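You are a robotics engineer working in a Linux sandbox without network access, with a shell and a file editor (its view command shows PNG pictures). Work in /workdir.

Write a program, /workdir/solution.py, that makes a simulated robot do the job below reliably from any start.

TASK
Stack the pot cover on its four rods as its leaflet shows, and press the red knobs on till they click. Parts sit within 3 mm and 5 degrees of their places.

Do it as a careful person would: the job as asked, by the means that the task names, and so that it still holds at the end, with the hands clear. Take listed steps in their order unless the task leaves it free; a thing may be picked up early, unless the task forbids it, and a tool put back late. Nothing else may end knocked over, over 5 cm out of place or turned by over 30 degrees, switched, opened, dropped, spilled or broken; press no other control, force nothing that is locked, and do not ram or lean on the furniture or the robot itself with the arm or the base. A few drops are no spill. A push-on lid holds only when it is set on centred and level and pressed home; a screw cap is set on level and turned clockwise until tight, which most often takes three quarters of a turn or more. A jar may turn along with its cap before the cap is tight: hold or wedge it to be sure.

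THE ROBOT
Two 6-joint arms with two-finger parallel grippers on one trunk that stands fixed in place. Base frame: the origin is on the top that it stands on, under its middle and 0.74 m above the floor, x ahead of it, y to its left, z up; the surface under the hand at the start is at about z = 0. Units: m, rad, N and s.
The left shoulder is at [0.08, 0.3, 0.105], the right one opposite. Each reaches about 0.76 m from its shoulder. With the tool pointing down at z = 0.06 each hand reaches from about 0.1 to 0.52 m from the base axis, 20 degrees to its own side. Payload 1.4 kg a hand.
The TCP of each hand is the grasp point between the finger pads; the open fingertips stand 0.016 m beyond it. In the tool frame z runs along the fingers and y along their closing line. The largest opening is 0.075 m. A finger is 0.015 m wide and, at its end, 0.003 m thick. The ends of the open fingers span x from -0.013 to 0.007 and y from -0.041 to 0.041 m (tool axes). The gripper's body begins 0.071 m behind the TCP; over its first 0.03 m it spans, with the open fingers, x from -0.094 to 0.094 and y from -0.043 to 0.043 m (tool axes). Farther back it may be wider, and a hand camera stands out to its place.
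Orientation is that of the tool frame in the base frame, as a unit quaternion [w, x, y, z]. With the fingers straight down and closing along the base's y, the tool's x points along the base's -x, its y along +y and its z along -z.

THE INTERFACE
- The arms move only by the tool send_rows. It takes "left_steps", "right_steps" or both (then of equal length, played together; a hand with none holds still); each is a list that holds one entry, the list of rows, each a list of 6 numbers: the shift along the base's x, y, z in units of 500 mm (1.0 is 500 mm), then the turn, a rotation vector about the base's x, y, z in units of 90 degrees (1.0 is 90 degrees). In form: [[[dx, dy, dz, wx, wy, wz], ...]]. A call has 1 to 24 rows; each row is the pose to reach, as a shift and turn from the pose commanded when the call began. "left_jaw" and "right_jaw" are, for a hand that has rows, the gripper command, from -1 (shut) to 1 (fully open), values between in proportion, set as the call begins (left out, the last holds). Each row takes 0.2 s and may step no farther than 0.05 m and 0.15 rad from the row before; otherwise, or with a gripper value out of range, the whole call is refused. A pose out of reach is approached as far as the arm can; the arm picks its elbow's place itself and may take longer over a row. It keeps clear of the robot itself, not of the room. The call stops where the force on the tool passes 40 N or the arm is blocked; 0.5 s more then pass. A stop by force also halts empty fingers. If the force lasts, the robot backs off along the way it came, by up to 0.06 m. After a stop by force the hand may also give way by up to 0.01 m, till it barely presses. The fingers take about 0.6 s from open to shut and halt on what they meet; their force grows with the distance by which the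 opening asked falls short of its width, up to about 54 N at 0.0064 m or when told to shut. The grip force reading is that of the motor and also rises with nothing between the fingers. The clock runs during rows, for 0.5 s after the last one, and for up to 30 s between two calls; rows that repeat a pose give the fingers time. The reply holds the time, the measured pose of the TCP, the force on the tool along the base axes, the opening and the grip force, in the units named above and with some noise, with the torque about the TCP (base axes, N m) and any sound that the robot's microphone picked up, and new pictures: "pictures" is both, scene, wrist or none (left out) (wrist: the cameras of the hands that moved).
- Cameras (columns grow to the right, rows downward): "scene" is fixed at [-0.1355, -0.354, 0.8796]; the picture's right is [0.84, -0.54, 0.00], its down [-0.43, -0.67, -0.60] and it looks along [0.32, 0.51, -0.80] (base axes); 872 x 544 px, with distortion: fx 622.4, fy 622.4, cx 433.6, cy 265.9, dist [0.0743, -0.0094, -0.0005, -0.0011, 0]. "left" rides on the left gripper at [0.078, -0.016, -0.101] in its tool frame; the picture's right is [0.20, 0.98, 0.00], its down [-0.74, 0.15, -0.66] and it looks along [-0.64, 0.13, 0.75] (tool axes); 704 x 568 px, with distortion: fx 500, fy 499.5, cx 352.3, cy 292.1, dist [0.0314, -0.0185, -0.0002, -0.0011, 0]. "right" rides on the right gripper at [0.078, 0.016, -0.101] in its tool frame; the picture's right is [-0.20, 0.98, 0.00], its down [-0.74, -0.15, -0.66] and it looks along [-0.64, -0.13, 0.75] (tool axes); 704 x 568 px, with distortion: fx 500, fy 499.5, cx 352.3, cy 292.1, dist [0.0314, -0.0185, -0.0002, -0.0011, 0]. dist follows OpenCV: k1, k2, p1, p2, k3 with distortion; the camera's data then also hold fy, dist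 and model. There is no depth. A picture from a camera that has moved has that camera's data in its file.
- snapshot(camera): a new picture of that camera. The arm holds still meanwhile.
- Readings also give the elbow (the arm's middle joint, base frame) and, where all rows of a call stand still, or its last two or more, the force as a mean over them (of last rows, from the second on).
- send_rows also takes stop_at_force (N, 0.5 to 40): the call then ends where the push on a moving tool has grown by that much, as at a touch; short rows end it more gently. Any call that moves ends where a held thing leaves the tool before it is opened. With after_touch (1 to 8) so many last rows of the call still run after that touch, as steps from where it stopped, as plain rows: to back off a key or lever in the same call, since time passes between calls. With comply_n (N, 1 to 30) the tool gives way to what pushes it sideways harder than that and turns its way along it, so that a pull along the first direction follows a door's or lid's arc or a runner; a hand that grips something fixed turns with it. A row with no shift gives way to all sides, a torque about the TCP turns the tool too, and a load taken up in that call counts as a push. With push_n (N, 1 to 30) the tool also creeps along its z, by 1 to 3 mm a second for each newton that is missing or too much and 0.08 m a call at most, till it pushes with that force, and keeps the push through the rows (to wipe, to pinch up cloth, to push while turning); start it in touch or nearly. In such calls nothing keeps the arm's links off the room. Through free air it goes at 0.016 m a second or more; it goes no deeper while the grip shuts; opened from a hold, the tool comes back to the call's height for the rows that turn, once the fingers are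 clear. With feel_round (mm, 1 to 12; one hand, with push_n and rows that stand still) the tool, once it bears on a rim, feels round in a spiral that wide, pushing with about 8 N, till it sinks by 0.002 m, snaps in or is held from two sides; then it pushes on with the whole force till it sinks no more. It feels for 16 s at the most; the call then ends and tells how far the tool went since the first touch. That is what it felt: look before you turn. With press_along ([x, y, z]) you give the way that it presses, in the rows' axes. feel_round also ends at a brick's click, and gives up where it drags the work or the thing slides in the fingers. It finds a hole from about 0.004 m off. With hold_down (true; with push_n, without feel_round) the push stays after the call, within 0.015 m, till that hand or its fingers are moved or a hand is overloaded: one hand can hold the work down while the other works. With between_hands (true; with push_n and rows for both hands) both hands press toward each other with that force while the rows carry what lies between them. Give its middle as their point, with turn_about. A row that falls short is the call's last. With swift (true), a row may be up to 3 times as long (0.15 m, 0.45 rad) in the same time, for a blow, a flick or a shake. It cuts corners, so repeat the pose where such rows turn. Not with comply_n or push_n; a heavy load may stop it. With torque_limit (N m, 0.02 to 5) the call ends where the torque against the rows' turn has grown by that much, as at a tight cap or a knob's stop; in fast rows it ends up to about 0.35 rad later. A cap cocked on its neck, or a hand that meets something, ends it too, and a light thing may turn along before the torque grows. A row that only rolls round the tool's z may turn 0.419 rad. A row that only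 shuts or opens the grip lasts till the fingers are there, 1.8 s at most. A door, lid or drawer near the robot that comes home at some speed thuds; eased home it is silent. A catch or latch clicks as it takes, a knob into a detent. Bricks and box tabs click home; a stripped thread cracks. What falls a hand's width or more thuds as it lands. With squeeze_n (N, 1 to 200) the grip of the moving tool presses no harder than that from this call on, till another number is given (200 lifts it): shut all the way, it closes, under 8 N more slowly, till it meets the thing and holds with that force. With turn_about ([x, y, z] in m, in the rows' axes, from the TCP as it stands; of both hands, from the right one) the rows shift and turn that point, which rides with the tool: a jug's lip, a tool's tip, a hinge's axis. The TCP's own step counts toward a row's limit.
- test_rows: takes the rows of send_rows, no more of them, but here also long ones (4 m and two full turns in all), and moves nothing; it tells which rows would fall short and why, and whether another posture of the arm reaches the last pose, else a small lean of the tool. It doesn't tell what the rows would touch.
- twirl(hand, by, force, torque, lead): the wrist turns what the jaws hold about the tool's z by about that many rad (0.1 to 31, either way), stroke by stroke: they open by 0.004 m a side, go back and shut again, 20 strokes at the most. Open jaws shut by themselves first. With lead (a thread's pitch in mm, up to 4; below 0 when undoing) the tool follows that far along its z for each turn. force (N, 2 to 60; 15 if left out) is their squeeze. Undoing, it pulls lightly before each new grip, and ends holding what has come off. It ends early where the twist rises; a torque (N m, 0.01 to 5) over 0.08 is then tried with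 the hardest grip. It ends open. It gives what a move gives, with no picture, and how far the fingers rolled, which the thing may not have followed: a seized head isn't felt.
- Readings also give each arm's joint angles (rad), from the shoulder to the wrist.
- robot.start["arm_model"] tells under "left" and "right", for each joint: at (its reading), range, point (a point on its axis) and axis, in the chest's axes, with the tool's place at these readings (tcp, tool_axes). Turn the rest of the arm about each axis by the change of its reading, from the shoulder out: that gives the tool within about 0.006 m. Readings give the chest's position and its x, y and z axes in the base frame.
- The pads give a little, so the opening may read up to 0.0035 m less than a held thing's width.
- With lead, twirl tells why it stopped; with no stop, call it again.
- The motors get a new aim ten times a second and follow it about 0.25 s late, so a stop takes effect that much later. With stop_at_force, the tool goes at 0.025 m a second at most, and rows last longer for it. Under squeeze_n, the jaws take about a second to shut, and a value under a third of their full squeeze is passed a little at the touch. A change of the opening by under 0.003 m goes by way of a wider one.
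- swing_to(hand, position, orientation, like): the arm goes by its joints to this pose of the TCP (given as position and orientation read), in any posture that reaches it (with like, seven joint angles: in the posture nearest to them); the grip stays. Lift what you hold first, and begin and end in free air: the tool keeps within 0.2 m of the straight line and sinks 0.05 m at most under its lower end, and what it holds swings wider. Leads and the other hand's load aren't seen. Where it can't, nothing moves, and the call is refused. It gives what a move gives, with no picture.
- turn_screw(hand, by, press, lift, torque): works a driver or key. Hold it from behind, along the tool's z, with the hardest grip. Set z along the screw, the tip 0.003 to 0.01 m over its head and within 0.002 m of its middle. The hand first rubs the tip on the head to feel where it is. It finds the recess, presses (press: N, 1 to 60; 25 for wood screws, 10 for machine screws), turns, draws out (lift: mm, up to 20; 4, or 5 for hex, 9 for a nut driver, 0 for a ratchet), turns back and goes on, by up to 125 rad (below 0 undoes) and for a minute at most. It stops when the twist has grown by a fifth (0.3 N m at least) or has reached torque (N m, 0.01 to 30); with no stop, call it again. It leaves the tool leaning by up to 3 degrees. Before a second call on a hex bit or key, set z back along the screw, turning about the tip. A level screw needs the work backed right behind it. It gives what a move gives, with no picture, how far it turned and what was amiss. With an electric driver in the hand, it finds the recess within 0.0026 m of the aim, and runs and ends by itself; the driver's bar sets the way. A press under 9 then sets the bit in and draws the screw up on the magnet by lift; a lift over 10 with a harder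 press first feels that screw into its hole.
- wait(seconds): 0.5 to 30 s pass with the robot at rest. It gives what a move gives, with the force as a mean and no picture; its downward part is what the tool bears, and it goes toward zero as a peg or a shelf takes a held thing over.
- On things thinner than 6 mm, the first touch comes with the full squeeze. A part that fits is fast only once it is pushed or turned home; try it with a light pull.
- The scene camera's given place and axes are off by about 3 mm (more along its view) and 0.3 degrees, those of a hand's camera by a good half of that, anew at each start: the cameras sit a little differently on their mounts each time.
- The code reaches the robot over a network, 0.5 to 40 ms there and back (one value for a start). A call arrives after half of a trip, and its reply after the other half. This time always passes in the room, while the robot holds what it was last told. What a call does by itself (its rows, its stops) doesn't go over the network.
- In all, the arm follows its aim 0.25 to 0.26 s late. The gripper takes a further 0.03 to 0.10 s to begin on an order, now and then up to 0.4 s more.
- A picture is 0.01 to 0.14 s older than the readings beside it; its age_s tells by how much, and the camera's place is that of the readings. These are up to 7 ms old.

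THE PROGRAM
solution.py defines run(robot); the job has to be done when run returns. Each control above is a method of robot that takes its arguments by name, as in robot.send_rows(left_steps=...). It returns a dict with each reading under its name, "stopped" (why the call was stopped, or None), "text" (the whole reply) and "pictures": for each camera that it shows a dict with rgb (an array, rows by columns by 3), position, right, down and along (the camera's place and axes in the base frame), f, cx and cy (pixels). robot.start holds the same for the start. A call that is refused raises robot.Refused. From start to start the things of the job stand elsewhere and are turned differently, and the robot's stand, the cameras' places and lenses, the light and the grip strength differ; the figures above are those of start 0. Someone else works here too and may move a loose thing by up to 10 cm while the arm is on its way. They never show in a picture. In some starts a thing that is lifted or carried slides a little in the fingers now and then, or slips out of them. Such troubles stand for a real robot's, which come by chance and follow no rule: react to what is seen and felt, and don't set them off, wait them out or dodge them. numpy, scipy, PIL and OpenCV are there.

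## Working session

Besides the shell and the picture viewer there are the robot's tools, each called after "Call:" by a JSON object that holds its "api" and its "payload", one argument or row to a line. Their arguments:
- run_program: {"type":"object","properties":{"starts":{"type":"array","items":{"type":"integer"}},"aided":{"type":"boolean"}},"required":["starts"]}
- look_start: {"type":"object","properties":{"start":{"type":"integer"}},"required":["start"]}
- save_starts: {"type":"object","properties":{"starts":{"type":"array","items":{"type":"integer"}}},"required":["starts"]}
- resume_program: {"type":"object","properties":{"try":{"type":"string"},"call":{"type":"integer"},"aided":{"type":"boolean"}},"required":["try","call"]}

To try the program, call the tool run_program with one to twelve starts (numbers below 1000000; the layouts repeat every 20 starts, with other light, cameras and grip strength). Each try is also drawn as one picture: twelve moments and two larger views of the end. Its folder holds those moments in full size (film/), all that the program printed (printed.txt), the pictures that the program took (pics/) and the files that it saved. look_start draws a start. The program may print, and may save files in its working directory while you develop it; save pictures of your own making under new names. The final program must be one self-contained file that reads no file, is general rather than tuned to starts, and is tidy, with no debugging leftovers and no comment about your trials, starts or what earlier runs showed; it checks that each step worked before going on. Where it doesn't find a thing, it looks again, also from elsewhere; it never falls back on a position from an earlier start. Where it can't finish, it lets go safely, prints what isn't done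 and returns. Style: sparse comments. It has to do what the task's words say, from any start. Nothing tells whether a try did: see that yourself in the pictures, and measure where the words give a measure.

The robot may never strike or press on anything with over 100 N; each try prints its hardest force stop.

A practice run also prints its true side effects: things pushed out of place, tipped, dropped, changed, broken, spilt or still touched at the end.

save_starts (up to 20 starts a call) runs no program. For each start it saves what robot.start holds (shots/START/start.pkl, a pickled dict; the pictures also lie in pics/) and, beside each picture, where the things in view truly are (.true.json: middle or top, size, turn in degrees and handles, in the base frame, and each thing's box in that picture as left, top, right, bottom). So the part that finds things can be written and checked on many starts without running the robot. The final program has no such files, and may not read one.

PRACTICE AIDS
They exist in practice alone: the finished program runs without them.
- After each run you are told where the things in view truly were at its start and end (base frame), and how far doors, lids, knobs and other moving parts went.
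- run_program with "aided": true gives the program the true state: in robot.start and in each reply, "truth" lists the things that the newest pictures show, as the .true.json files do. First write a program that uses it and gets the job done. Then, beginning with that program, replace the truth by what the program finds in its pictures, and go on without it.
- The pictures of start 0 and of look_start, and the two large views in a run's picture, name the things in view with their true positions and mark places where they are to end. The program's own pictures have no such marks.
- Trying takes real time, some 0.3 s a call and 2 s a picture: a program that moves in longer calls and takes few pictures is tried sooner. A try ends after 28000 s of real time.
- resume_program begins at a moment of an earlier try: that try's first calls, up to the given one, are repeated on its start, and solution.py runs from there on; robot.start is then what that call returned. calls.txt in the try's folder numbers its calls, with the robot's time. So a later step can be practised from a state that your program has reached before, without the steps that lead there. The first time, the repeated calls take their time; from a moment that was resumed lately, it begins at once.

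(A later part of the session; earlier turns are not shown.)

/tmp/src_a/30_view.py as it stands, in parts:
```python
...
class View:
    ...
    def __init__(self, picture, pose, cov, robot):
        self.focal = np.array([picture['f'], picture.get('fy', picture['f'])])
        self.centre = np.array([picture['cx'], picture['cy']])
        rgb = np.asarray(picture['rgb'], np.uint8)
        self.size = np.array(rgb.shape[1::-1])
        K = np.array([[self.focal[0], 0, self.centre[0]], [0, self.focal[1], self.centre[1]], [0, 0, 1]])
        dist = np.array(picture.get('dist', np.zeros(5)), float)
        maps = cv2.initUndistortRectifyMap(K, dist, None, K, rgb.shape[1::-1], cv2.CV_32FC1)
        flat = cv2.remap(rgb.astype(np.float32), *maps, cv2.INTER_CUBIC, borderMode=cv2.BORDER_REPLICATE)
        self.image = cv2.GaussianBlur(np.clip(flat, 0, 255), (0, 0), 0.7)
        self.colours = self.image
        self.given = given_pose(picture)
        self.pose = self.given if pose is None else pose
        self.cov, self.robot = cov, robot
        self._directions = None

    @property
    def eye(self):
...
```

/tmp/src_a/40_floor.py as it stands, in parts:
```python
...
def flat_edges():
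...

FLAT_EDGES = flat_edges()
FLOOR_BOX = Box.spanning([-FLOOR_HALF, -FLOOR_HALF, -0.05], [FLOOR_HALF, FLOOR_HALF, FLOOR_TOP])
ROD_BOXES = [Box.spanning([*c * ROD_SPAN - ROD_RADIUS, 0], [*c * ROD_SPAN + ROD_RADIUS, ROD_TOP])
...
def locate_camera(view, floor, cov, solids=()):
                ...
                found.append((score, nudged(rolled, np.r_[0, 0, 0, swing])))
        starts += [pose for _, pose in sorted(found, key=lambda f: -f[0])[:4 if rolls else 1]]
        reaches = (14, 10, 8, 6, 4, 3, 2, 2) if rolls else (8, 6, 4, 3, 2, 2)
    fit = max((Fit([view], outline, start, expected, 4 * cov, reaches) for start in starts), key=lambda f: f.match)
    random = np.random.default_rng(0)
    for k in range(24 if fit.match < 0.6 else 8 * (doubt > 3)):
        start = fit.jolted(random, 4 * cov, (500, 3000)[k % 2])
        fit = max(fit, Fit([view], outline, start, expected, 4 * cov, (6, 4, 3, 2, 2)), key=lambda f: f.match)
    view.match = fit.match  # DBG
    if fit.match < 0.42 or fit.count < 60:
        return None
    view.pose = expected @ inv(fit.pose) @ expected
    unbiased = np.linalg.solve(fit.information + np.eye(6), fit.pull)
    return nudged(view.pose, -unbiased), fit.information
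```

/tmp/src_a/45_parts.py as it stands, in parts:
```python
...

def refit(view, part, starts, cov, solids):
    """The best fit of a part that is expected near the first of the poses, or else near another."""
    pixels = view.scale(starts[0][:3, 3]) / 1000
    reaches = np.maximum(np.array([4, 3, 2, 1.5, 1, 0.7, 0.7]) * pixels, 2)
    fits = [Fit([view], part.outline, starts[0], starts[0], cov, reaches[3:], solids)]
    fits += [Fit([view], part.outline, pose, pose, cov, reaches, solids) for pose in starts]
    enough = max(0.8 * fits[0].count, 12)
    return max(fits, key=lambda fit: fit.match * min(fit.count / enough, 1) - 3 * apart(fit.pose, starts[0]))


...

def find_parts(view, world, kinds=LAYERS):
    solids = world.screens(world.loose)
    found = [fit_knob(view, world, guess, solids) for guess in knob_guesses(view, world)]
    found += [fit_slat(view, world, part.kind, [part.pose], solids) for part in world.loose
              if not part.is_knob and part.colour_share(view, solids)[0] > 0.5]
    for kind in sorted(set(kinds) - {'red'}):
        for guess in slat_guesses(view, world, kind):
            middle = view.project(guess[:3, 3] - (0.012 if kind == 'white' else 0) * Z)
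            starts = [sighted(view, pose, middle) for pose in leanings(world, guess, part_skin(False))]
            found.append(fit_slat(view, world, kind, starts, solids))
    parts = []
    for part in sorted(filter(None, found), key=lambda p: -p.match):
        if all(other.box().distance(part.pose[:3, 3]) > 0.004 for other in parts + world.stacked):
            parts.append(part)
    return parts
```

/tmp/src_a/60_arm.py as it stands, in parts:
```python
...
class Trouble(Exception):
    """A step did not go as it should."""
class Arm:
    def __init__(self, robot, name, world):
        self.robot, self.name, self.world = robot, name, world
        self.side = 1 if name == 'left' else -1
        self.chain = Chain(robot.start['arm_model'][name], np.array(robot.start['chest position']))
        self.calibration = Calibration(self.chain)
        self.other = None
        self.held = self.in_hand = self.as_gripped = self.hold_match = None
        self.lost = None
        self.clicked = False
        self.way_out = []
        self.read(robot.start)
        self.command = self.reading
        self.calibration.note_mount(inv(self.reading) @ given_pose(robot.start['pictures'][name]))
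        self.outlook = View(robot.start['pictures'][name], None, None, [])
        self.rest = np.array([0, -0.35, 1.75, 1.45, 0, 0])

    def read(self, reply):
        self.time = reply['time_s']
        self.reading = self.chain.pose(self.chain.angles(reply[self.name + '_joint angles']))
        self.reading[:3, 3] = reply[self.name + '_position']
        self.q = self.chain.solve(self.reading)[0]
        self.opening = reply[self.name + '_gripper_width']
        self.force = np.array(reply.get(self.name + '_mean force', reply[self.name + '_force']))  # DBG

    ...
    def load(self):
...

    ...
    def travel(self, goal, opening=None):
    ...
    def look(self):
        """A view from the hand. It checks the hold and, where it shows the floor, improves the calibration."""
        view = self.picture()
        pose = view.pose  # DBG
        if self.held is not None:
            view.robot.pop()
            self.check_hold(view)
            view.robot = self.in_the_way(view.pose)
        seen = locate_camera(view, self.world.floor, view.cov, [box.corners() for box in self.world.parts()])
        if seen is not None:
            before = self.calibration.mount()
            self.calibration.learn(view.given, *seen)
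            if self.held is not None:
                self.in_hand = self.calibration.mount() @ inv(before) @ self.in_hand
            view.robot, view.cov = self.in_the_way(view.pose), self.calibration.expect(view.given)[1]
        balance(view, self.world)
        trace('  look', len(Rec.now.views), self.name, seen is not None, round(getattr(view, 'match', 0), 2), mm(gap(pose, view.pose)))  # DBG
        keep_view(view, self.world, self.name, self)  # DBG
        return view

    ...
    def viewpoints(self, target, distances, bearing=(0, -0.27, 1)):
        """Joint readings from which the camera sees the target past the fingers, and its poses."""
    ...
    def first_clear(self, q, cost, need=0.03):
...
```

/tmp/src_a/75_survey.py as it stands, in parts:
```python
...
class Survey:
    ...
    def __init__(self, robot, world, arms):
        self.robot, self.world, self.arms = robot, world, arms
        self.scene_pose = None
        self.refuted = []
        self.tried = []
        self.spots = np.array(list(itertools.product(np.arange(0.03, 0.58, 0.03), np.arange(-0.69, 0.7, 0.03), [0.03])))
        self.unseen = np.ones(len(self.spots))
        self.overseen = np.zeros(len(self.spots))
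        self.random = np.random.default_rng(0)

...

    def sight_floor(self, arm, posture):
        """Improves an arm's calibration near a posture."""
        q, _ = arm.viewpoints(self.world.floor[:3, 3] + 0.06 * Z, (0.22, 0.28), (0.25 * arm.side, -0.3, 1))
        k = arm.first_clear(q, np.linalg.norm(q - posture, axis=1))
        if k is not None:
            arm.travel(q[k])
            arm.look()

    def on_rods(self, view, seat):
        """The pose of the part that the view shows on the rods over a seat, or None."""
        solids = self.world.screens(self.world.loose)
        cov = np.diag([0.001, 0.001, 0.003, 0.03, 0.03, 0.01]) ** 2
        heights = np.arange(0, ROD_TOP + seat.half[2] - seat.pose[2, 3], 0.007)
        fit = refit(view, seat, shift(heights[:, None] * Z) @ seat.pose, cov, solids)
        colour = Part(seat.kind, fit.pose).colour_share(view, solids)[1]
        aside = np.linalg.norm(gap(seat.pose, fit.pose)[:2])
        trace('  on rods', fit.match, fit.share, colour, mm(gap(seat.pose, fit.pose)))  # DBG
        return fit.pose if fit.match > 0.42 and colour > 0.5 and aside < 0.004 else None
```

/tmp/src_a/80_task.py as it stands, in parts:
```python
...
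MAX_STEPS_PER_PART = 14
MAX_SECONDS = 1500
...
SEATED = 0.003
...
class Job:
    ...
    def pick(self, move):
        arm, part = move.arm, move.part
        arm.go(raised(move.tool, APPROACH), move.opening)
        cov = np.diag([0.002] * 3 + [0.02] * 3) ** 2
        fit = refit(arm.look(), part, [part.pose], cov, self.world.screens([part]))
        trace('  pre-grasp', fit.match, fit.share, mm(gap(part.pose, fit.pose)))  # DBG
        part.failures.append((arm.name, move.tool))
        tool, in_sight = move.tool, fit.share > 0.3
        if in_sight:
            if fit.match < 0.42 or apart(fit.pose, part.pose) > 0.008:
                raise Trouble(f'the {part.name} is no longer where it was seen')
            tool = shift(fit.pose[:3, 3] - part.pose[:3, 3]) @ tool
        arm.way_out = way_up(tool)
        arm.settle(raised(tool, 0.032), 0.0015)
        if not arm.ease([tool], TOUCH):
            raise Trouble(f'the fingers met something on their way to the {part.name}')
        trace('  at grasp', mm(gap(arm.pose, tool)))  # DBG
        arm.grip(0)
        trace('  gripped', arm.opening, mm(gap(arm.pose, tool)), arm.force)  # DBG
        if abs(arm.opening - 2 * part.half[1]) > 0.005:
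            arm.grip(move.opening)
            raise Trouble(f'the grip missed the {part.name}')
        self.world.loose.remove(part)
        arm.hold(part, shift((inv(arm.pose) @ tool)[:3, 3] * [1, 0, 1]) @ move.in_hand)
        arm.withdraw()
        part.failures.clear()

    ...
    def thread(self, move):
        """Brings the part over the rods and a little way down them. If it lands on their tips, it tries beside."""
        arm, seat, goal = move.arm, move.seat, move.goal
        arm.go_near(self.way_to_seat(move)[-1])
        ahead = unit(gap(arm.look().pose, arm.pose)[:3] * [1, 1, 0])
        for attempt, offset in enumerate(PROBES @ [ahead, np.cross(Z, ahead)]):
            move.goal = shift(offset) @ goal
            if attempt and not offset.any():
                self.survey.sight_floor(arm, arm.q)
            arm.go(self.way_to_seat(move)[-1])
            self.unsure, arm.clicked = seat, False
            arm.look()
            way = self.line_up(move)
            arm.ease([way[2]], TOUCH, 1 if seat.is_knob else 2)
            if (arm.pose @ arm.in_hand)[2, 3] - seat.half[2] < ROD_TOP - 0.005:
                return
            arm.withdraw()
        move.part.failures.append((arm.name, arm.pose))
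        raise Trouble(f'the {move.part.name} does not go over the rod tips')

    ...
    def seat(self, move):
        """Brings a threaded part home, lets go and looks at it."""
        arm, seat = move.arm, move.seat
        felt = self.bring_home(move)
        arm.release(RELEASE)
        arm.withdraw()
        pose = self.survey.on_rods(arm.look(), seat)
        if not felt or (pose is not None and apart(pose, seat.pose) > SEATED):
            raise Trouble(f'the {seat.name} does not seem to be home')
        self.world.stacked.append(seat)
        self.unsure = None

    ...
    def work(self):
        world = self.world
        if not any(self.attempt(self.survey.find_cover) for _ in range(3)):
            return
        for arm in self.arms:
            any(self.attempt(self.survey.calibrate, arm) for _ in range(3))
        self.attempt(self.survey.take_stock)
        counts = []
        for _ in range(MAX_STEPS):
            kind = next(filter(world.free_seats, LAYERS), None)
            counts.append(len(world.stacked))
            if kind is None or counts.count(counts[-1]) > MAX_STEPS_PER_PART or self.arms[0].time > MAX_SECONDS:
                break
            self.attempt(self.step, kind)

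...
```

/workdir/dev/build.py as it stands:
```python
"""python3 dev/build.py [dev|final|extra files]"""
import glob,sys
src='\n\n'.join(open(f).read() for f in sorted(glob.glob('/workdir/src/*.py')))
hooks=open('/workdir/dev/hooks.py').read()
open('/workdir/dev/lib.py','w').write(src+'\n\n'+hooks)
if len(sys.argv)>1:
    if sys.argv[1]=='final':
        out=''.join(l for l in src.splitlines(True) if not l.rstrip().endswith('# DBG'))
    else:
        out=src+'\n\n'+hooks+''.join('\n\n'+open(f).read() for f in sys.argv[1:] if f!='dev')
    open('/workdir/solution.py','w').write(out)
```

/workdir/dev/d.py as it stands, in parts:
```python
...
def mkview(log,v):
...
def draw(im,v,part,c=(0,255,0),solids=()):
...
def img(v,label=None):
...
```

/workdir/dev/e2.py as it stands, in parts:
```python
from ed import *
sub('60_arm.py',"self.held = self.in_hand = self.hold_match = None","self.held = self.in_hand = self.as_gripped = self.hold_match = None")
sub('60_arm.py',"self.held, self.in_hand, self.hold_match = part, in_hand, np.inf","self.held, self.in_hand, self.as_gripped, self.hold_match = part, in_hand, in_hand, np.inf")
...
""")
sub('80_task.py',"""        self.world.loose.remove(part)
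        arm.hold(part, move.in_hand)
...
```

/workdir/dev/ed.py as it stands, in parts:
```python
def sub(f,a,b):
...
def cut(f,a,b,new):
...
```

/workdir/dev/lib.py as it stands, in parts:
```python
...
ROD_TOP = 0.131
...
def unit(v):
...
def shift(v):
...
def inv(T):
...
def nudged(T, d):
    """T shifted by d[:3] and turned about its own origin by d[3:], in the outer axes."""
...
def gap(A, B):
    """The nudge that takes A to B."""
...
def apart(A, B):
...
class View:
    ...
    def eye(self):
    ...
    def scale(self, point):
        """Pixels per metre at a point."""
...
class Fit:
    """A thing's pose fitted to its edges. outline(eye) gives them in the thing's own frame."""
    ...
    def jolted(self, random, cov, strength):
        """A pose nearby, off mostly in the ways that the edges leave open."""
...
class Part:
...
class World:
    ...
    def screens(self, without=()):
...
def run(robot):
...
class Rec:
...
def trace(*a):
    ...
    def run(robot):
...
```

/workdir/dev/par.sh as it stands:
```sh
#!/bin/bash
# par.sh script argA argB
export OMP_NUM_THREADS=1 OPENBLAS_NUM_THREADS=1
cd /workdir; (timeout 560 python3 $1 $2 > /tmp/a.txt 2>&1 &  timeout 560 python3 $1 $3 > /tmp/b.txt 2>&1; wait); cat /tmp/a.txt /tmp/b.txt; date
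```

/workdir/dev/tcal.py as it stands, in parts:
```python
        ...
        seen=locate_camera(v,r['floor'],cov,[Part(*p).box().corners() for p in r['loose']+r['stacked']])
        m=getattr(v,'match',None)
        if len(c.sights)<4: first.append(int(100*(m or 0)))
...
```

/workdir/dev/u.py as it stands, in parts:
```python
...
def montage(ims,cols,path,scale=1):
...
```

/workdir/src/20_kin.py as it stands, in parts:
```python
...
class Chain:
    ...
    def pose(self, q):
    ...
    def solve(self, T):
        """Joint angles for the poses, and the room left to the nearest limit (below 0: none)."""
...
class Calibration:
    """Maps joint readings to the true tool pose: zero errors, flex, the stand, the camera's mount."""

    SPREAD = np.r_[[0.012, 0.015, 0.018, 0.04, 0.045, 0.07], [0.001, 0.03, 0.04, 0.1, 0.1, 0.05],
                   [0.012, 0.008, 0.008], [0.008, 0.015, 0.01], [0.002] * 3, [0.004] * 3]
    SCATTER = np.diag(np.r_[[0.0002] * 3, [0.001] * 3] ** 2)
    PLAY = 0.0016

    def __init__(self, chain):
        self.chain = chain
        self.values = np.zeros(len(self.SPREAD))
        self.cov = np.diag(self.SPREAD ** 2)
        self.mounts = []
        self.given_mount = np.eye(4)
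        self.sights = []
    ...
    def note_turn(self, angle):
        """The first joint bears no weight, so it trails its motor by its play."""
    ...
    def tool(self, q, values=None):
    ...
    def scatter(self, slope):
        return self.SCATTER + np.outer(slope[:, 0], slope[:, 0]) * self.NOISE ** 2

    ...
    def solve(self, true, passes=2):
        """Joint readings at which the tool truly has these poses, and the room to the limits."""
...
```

```bash
cd /workdir && cat > /tmp/e.py <<'E'
import sys;sys.path.insert(0,'/workdir/dev')
from ed import *
sub('20_kin.py','PLAY = 0.0016','PLAY = 0.0018')
sub('20_kin.py','* self.NOISE ** 2','* self.PLAY ** 2 / 3')
sub('60_arm.py','''        self.q = self.chain.solve(self.reading)[0]
''','''        before, self.q = self.q, self.chain.solve(self.reading)[0]
        self.calibration.note_turn(self.q[0] - before[0])
''')
sub('60_arm.py','''        self.way_out = []
        self.read(robot.start)
''','''        self.way_out = []
        self.q = np.zeros(6)
        self.read(robot.start)
''')
E
python3 /tmp/e.py && python3 dev/build.py && cat > /tmp/a.py <<'E'
import sys;sys.path.insert(0,'/workdir/dev')
from d import *
ims=[]
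for run,call in(('014_start32',56),('014_start40',122),('011_start37',136),('011_start30',31),('014_start57',31),('011_start45',114),('014_start57',128),('012_start21',57),('014_start44',127)):
    st,log,views=load(run);r=[v for v in views if v['call']==call][0]
    v,W=mkview(log,r);im=img(v,run[4:]+' '+str(call))
    if r['held']: v.robot.pop();draw(im,v,Part(r['held'][0],v.pose@inv(r['mount'])@r['held'][1]),(255,0,255))
    else:
        for p in W.loose: draw(im,v,p,(255,0,255))
    ims.append(im)
montage(ims,3,'/tmp/m.png',0.85)
E
python3 /tmp/a.py
```

```text
(no output)
```

View /tmp/m.png

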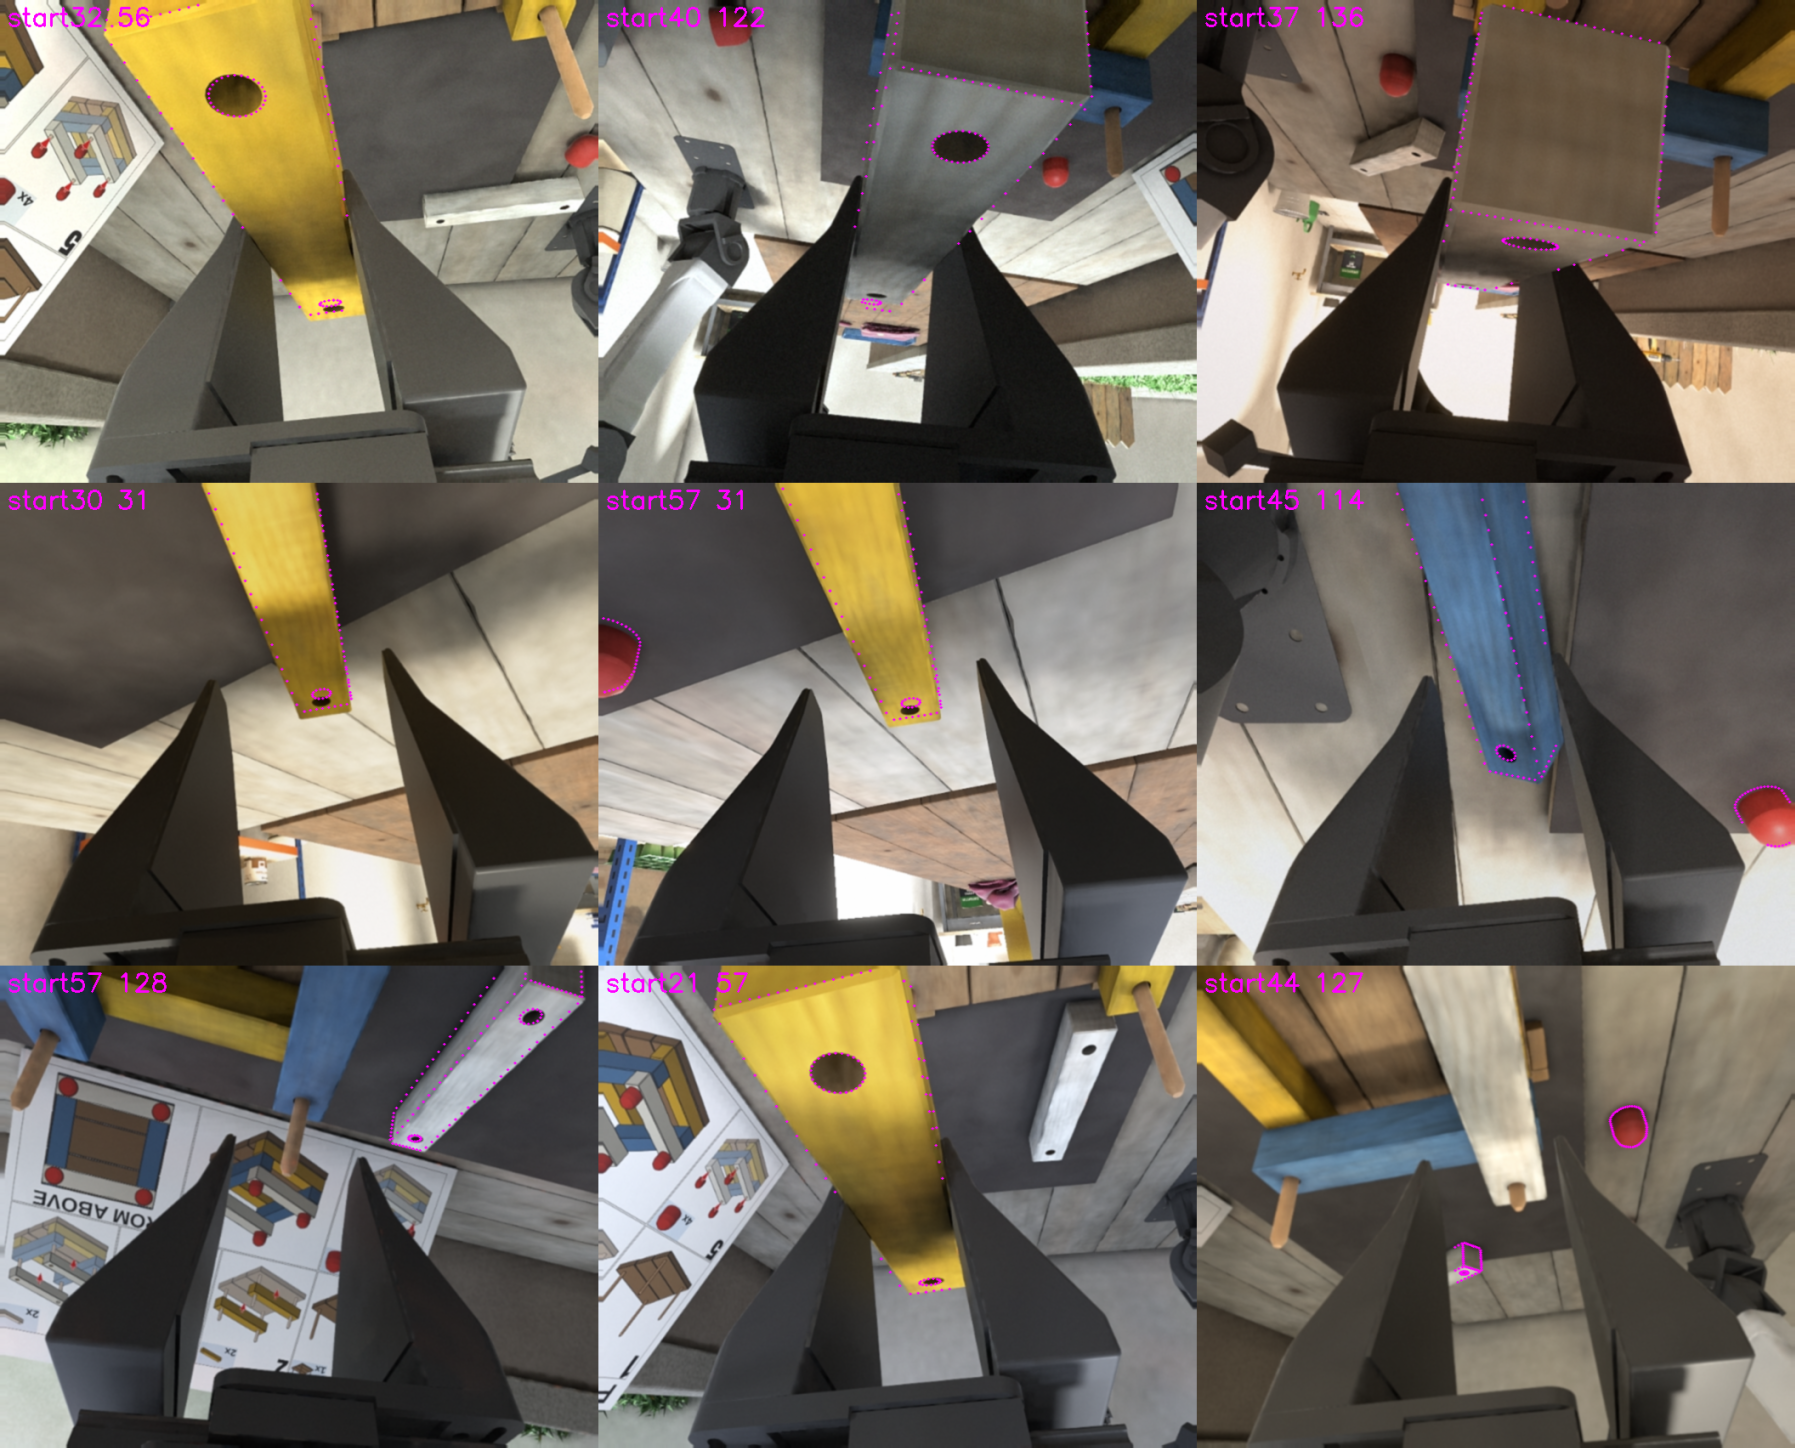

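```bash
cd /workdir && cat > dev/thold.py <<'E'
import sys;sys.path.insert(0,'/workdir/dev')
from d import *
import os
runs=[r for r in sorted(os.listdir('/workdir/runs')) if r.startswith(('011','012','014')) and r not in('014_start22','012_start34','014_start35','014_start48')]
for run in runs[int(sys.argv[1])::2]:
    st,log,views=load(run)
    for i,r in enumerate(views):
        if not r['held'] or r['held'][0]=='red' or views[i-1]['held']: continue
        v,W=mkview(log,r);v.robot.pop();tool=v.pose@inv(r['mount']);P=tool@r['held'][1]
        axes=np.kron(np.eye(2),tool[:3,:3])
        f0=Fit([v],slat_outline,P,P,axes@np.diag([.005,.001,.004,.004,.1,.004])**2@axes.T,(3,3))
        if f0.match>.66: continue
        cov=axes@np.diag([.005,.003,.004,.03,.1,.03])**2@axes.T;rng=np.random.default_rng(0);f=f0
        for k in range(150):
            f=max(f,Fit([v],slat_outline,f.jolted(rng,cov,(30,300,1500)[k%3]),P,cov,(11,8,6,4,3,3)[k%4:]),key=lambda f:f.match)
        print(run,r['call'],r['held'][0],round(f0.match,2),round(f.match,2),(gap(inv(tool)@P,inv(tool)@f.pose)*1000).round(1),flush=True)
E
bash dev/par.sh dev/thold.py 0 1
```

```text
011_start37 75 yellow 0.59 0.69 [-0.1  0.5  0.2 -6.4 -1.2 -6.1]
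011_start37 115 blue 0.65 0.65 [ 0.   0.  -0.  -0.5  0.   0.1]
011_start37 134 white 0.57 0.58 [ -0.1   0.1   0.1 -10.6  -0.1   0.9]
012_start21 57 yellow 0.56 0.83 [ -0.2   0.7   0.3  -2.7  -0.9 -14.1]
012_start21 82 blue 0.64 0.65 [-0.  -0.   0.   2.7  0.1 -0.9]
012_start23 98 blue 0.61 0.66 [-0.1  0.1  0.1 -5.5 -0.1  2.9]
012_start26 56 yellow 0.64 0.65 [-1.1 -1.   1.6 -5.8 -9.6  2.6]
012_start33 154 white 0.66 0.7 [ 0.  -0.  -0.   6.9  0.1 -2.8]
014_start40 122 white 0.5 0.63 [  1.3   0.9   1.    1.4  24.3 -22.6]
011_start34 102 blue 0.61 0.62 [-0.   0.   0.  -0.3  0.  -0.2]
011_start45 91 blue 0.63 0.64 [-0.1 -0.1  0.1 -1.  -0.2  3. ]
012_start22 57 yellow 0.63 0.67 [ 0.   0.2 -0.1 -7.   0.3  1.2]
012_start24 144 white 0.61 0.78 [ -0.2   0.3   0.2 -10.3  -1.    6.3]
014_start32 56 yellow 0.47 0.77 [ -1.5   0.4  -0.  -17.  -28.1  -9.8]
014_start32 99 blue 0.65 0.68 [-0.   0.2  0.  -4.7 -0.4  0.9]
014_start51 148 white 0.64 0.65 [-0.   0.1 -0.  -0.9 -0.2 -0.9]
014_start57 117 blue 0.63 0.64 [-0.  -0.  -0.  -0.2 -0.   0.4]
014_start57 138 white 0.63 0.63 [-0.  -0.  -0.   1.2 -0.1 -0.5]
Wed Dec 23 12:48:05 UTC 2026
```

```bash
cd /workdir && cat > /tmp/e.py <<'E'
import sys;sys.path.insert(0,'/workdir/dev')
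from ed import *
cut('45_parts.py','def refit(','def find_parts(','''def lengthwise(part, pose):
    """The pose and, for a slat, the same shifted along its length, where its long edges would look alike."""
    steps = [0] if part.is_knob else sorted(range(-14, 15), key=abs)
    return pose @ shift(0.007 * np.outer(steps, X))


def refit(view, part, starts, cov, solids=()):
    """The best fit of a part that is expected near the first of the poses, or else near another."""
    pixels = view.scale(starts[0][:3, 3]) / 1000
    reaches = np.maximum(np.array([4, 3, 2, 1.5, 1, 0.7, 0.7]) * pixels, 2)
    fits = [Fit([view], part.outline, starts[0], starts[0], cov, reaches[3:], solids)]
    fits += [Fit([view], part.outline, pose, pose, cov, reaches, solids) for pose in starts]
    enough = max(0.8 * fits[0].count, 12)
    return max(fits, key=lambda f: f.match * min(f.count / enough, 1) - min(3 * apart(f.pose, starts[0]), 0.12))


def fit_held(view, part, tool, in_hand, usual_match):
    """Fits a part between the pads. Where that is worse than usual, it tries poses that a slide could give."""
    def merit(fit):
        d = gap(prior, fit.pose)
        return fit.match * min(fit.count / enough, 1) - min(0.002 * d @ inv(slide) @ d, 0.2)

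    axes, prior = np.kron(np.eye(2), tool[:3, :3]), tool @ in_hand
    spread = 0.001 * np.array([5, 1, 4, 4, 60, 4] if part.is_knob else [5, 2, 4, 12, 100, 12])
    slide, loose = (axes @ np.diag(spread * [k, 1, k, 1, k, 1]) ** 2 @ axes.T for k in (1, 5))
    fit = Fit([view], part.outline, prior, prior, slide, (6, 4, 3, 3))
    if fit.match > usual_match - 0.03:
        return fit
    random, enough = np.random.default_rng(0), max(0.8 * fit.count, 12)
    fit = max(fit, refit(view, part, lengthwise(part, prior), loose), key=merit)
    for k in range(250):
        if k >= 100 and fit.match > 0.68:
            break
        if k < 24 or k % 5 < 1 + 2 * (fit.match < 0.68):
            start = nudged(prior, np.linalg.cholesky((1 + k % 3) * slide) @ random.normal(size=6))
            reaches = (24, 16, 11, 8, 6, 4, 3, 3)
        else:
            start, reaches = fit.jolted(random, slide / 2, (1000, 300, 30)[k % 3]), (11, 8, 6, 4, 3, 3)[k % 4:]
        fit = max(fit, Fit([view], part.outline, start, prior, loose, reaches), key=merit)
    return fit


''')
sub('80_task.py','part, [part.pose], cov, self.world.screens([part]))','part, lengthwise(part, part.pose), cov, self.world.screens([part]))')
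sub('80_task.py','apart(fit.pose, part.pose) > 0.008','apart(fit.pose, part.pose) > 0.012')
sub('80_task.py','''        if not felt or (pose is not None and apart(pose, seat.pose) > SEATED):
''','''        if not felt or pose is None or apart(pose, seat.pose) > SEATED:
''')
E
python3 /tmp/e.py && python3 dev/build.py && cat > dev/thold2.py <<'E'
import sys;sys.path.insert(0,'/workdir/dev')
from d import *
import os,re
runs=[r for r in sorted(os.listdir('/workdir/runs')) if r.startswith(('011','012','014')) and r not in('014_start22','012_start34')]
rng=np.random.default_rng(int(sys.argv[1]));A=[];B=[];C=[]
for run in runs[int(sys.argv[1])::2]:
    st,log,views=load(run)
    pre={int(m.group(1)) for l in open(f'/workdir/runs/{run}/trace.txt') for m in [re.match(r'\[(\d+).*pre-grasp',l)] if m}
    for i,r in enumerate(views[:35 if '35' in run else None]):
        if r['cam']=='scene': continue
        tool=r['pose']@inv(r['mount'])
        if r['call'] in pre:
            v,W=mkview(log,r);part=min(W.loose,key=lambda p:apart(p.pose,shift(-.045*Z)@tool))
            if part.is_knob: continue
            cov=np.diag([0.002] * 3 + [0.02] * 3) ** 2
            f=refit(v,part,lengthwise(part,part.pose),cov,W.screens([part]));A.append(f.match)
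            if f.match<.65 or apart(f.pose,part.pose)>.004: print(run,r['call'],'pre',part.kind,round(f.match,2),((inv(part.pose)@f.pose)[:3,3]*1000).round(1),flush=True)
        if r['held'] and r['held'][0]!='red' and not views[i-1]['held']:
            v,W=mkview(log,r);v.robot.pop();part=Part(r['held'][0],None)
            f=fit_held(v,part,tool,r['held'][1],np.inf);B.append(f.match)
            d=gap(r['held'][1],inv(tool)@f.pose)
            if f.match<.6 or np.linalg.norm(d[:3])>.001: print(run,r['call'],'held',part.kind,round(f.match,2),(d*1000).round(1),flush=True)
print(len(A),np.percentile(A,[5,25,50]),len(B),np.percentile(B,[5,25,50]))
E
bash dev/par.sh dev/thold2.py 0 1
```

```text
011_start30 31 pre yellow 0.71 [-7.   0.2  0.3]
011_start37 88 pre blue 0.63 [0.2 0.2 0.9]
011_start37 134 held white 0.58 [-0.  -0.1 -0.   1.  -0.4  1.5]
012_start21 71 pre blue 0.15 [ 7.  -0.3  0. ]
012_start26 85 held yellow 0.76 [-1.3 -0.2  0.6  6.9  3.7  0.1]
014_start35 108 pre blue 0.83 [56.3 -1.5 -0.9]
014_start35 114 held blue 0.66 [-51.9  -0.   21.  -10.7  -0.2  -3.5]
014_start39 29 pre yellow 0.08 [ 0.  -0.1  0.1]
74 [0.666  0.7884 0.8281] 69 [0.6551 0.7342 0.7741]
011_start34 96 pre blue 0.62 [-0.5  1.2  0.2]
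011_start45 114 pre blue 0.54 [-0.3 -1.8  0.9]
014_start32 56 held yellow 0.75 [ -1.5   0.4  -0.1 -13.5 -27.6 -10.5]
014_start38 131 pre white 0.83 [ 6.1 -0.2  0.8]
014_start40 122 held white 0.54 [ 0.6  0.3  0.3 -0.4 10.9 -8.8]
014_start40 143 held white 0.75 [-2.1  0.1  0.7  2.6 10.1 -3.6]
014_start47 66 pre yellow 0.97 [-4.4 -0.5  1.7]
014_start57 31 pre yellow 0.73 [-6.8  0.8  0.2]
69 [0.7154 0.8041 0.8556] 69 [0.6379 0.7498 0.779 ]
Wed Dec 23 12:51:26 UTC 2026
```

```bash
cd /workdir && cat > /tmp/e.py <<'E'
import sys;sys.path.insert(0,'/workdir/dev')
from ed import *
sub('30_view.py','''        self._directions = None

    @property''','''        self.floor_match = np.nan
        self._directions = None

    @property''')
sub('40_floor.py','''    view.match = fit.match  # DBG
    if fit.match < 0.42 or fit.count < 60:
''','''    view.floor_match = fit.match
    if fit.match < SIGHTED or fit.count < 60:
''')
sub('40_floor.py','FLAT_EDGES = flat_edges()\n','SIGHTED = 0.42\nFLAT_EDGES = flat_edges()\n')
sub('60_arm.py',"round(getattr(view, 'match', 0), 2)","round(view.floor_match, 2)")
sub('/workdir/dev/tcal.py',"m=getattr(v,'match',None)","m=v.floor_match if v.floor_match>0 else None")
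cut('75_survey.py','    def sight_floor(','    def on_rods(','''    def sight_floor(self, arm):
        """Improves an arm's calibration near its posture, and makes sure that the floor is still in its place."""
        q, _ = arm.viewpoints(self.world.floor[:3, 3] + 0.06 * Z, (0.22, 0.28), (0.25 * arm.side, -0.3, 1))
        cost = np.linalg.norm(q - arm.q, axis=1)
        for _ in range(3):
            k = arm.first_clear(q, cost)
            if k is None:
                return
            arm.travel(q[k])
            if not arm.look().floor_match < SIGHTED:
                return
            cost += 3 * (np.linalg.norm(q - q[k], axis=1) < 0.6)
        self.floor_moved = True
        raise Trouble('the floor of the cover has left its place')

''')
sub('75_survey.py','''        self.scene_pose = None
''','''        self.scene_pose = None
        self.floor_moved = False
''')
sub('80_task.py','''        ahead = unit(gap(arm.look().pose, arm.pose)[:3] * [1, 1, 0])
''','''        view = arm.look()
        ahead = unit(gap(view.pose, arm.pose)[:3] * [1, 1, 0])
''')
sub('80_task.py','''            if attempt and not offset.any():
                self.survey.sight_floor(arm, arm.q)
''','''            if not offset.any() and (attempt or view.floor_match < SIGHTED):
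                self.survey.sight_floor(arm)
''')
sub('80_task.py','''            if (arm.pose @ arm.in_hand)[2, 3] - seat.half[2] < ROD_TOP - 0.005:
                return
''','''            reached = arm.pose @ arm.in_hand
            if reached[2, 3] - seat.half[2] < ROD_TOP - 0.005:
                if attempt:
                    move.goal = shift(gap(goal, reached)[:3] * [1, 1, 0]) @ goal
                return
''')
sub('80_task.py','''            if kind is None or counts.count(counts[-1]) > MAX_STEPS_PER_PART or self.arms[0].time > MAX_SECONDS:
                break
''','''            stuck = counts.count(counts[-1]) > MAX_STEPS_PER_PART or self.survey.floor_moved
            if kind is None or stuck or self.arms[0].time > MAX_SECONDS:
                break
''')
E
python3 /tmp/e.py && python3 dev/build.py && grep -n "match\b" dev/mock.py | head -20; wc -l dev/mock.py; grep -n "locate_camera\|fit_held\|refit\|sight_floor" dev/mock.py
```

```text
95:        T=min(c,key=lambda T:apart(T,pose));f.match=.8*(apart(T,pose)<.012)
107 dev/mock.py
80:    lib.locate_camera=locate
91:    def refit(view,part,pose,cov,solids):
99:    lib.refit=refit
100:    lib.fit_held=lambda view,part,tool,H,m:refit(view,part,[tool@H],None,None)
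```

```bash
cd /workdir && bash dev/par.sh dev/mock.py "[41,48]" "[55,204]" && python3 dev/build.py dev
```

```text
41 10 sim 322 cpu 35 pics 71 [] ['the knob has left the fingers.']
48 10 sim 387 cpu 44 pics 82 [] ['the yellow slat is not where it was seen.', 'the yellow slat has left the fingers.', 'the white slat has left the fingers.', 'the knob has left the fingers.', 'the knob has left the fingers.']
55 10 sim 352 cpu 31 pics 76 [] ['the white slat has left the fingers.']
204 10 sim 383 cpu 41 pics 81 ['touch -5', 'touch -5', 'touch -8', 'touch -6'] ['the white slat has left the fingers.', 'the knob is not where it was seen.', 'the knob is not where it was seen.']
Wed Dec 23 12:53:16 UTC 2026
```

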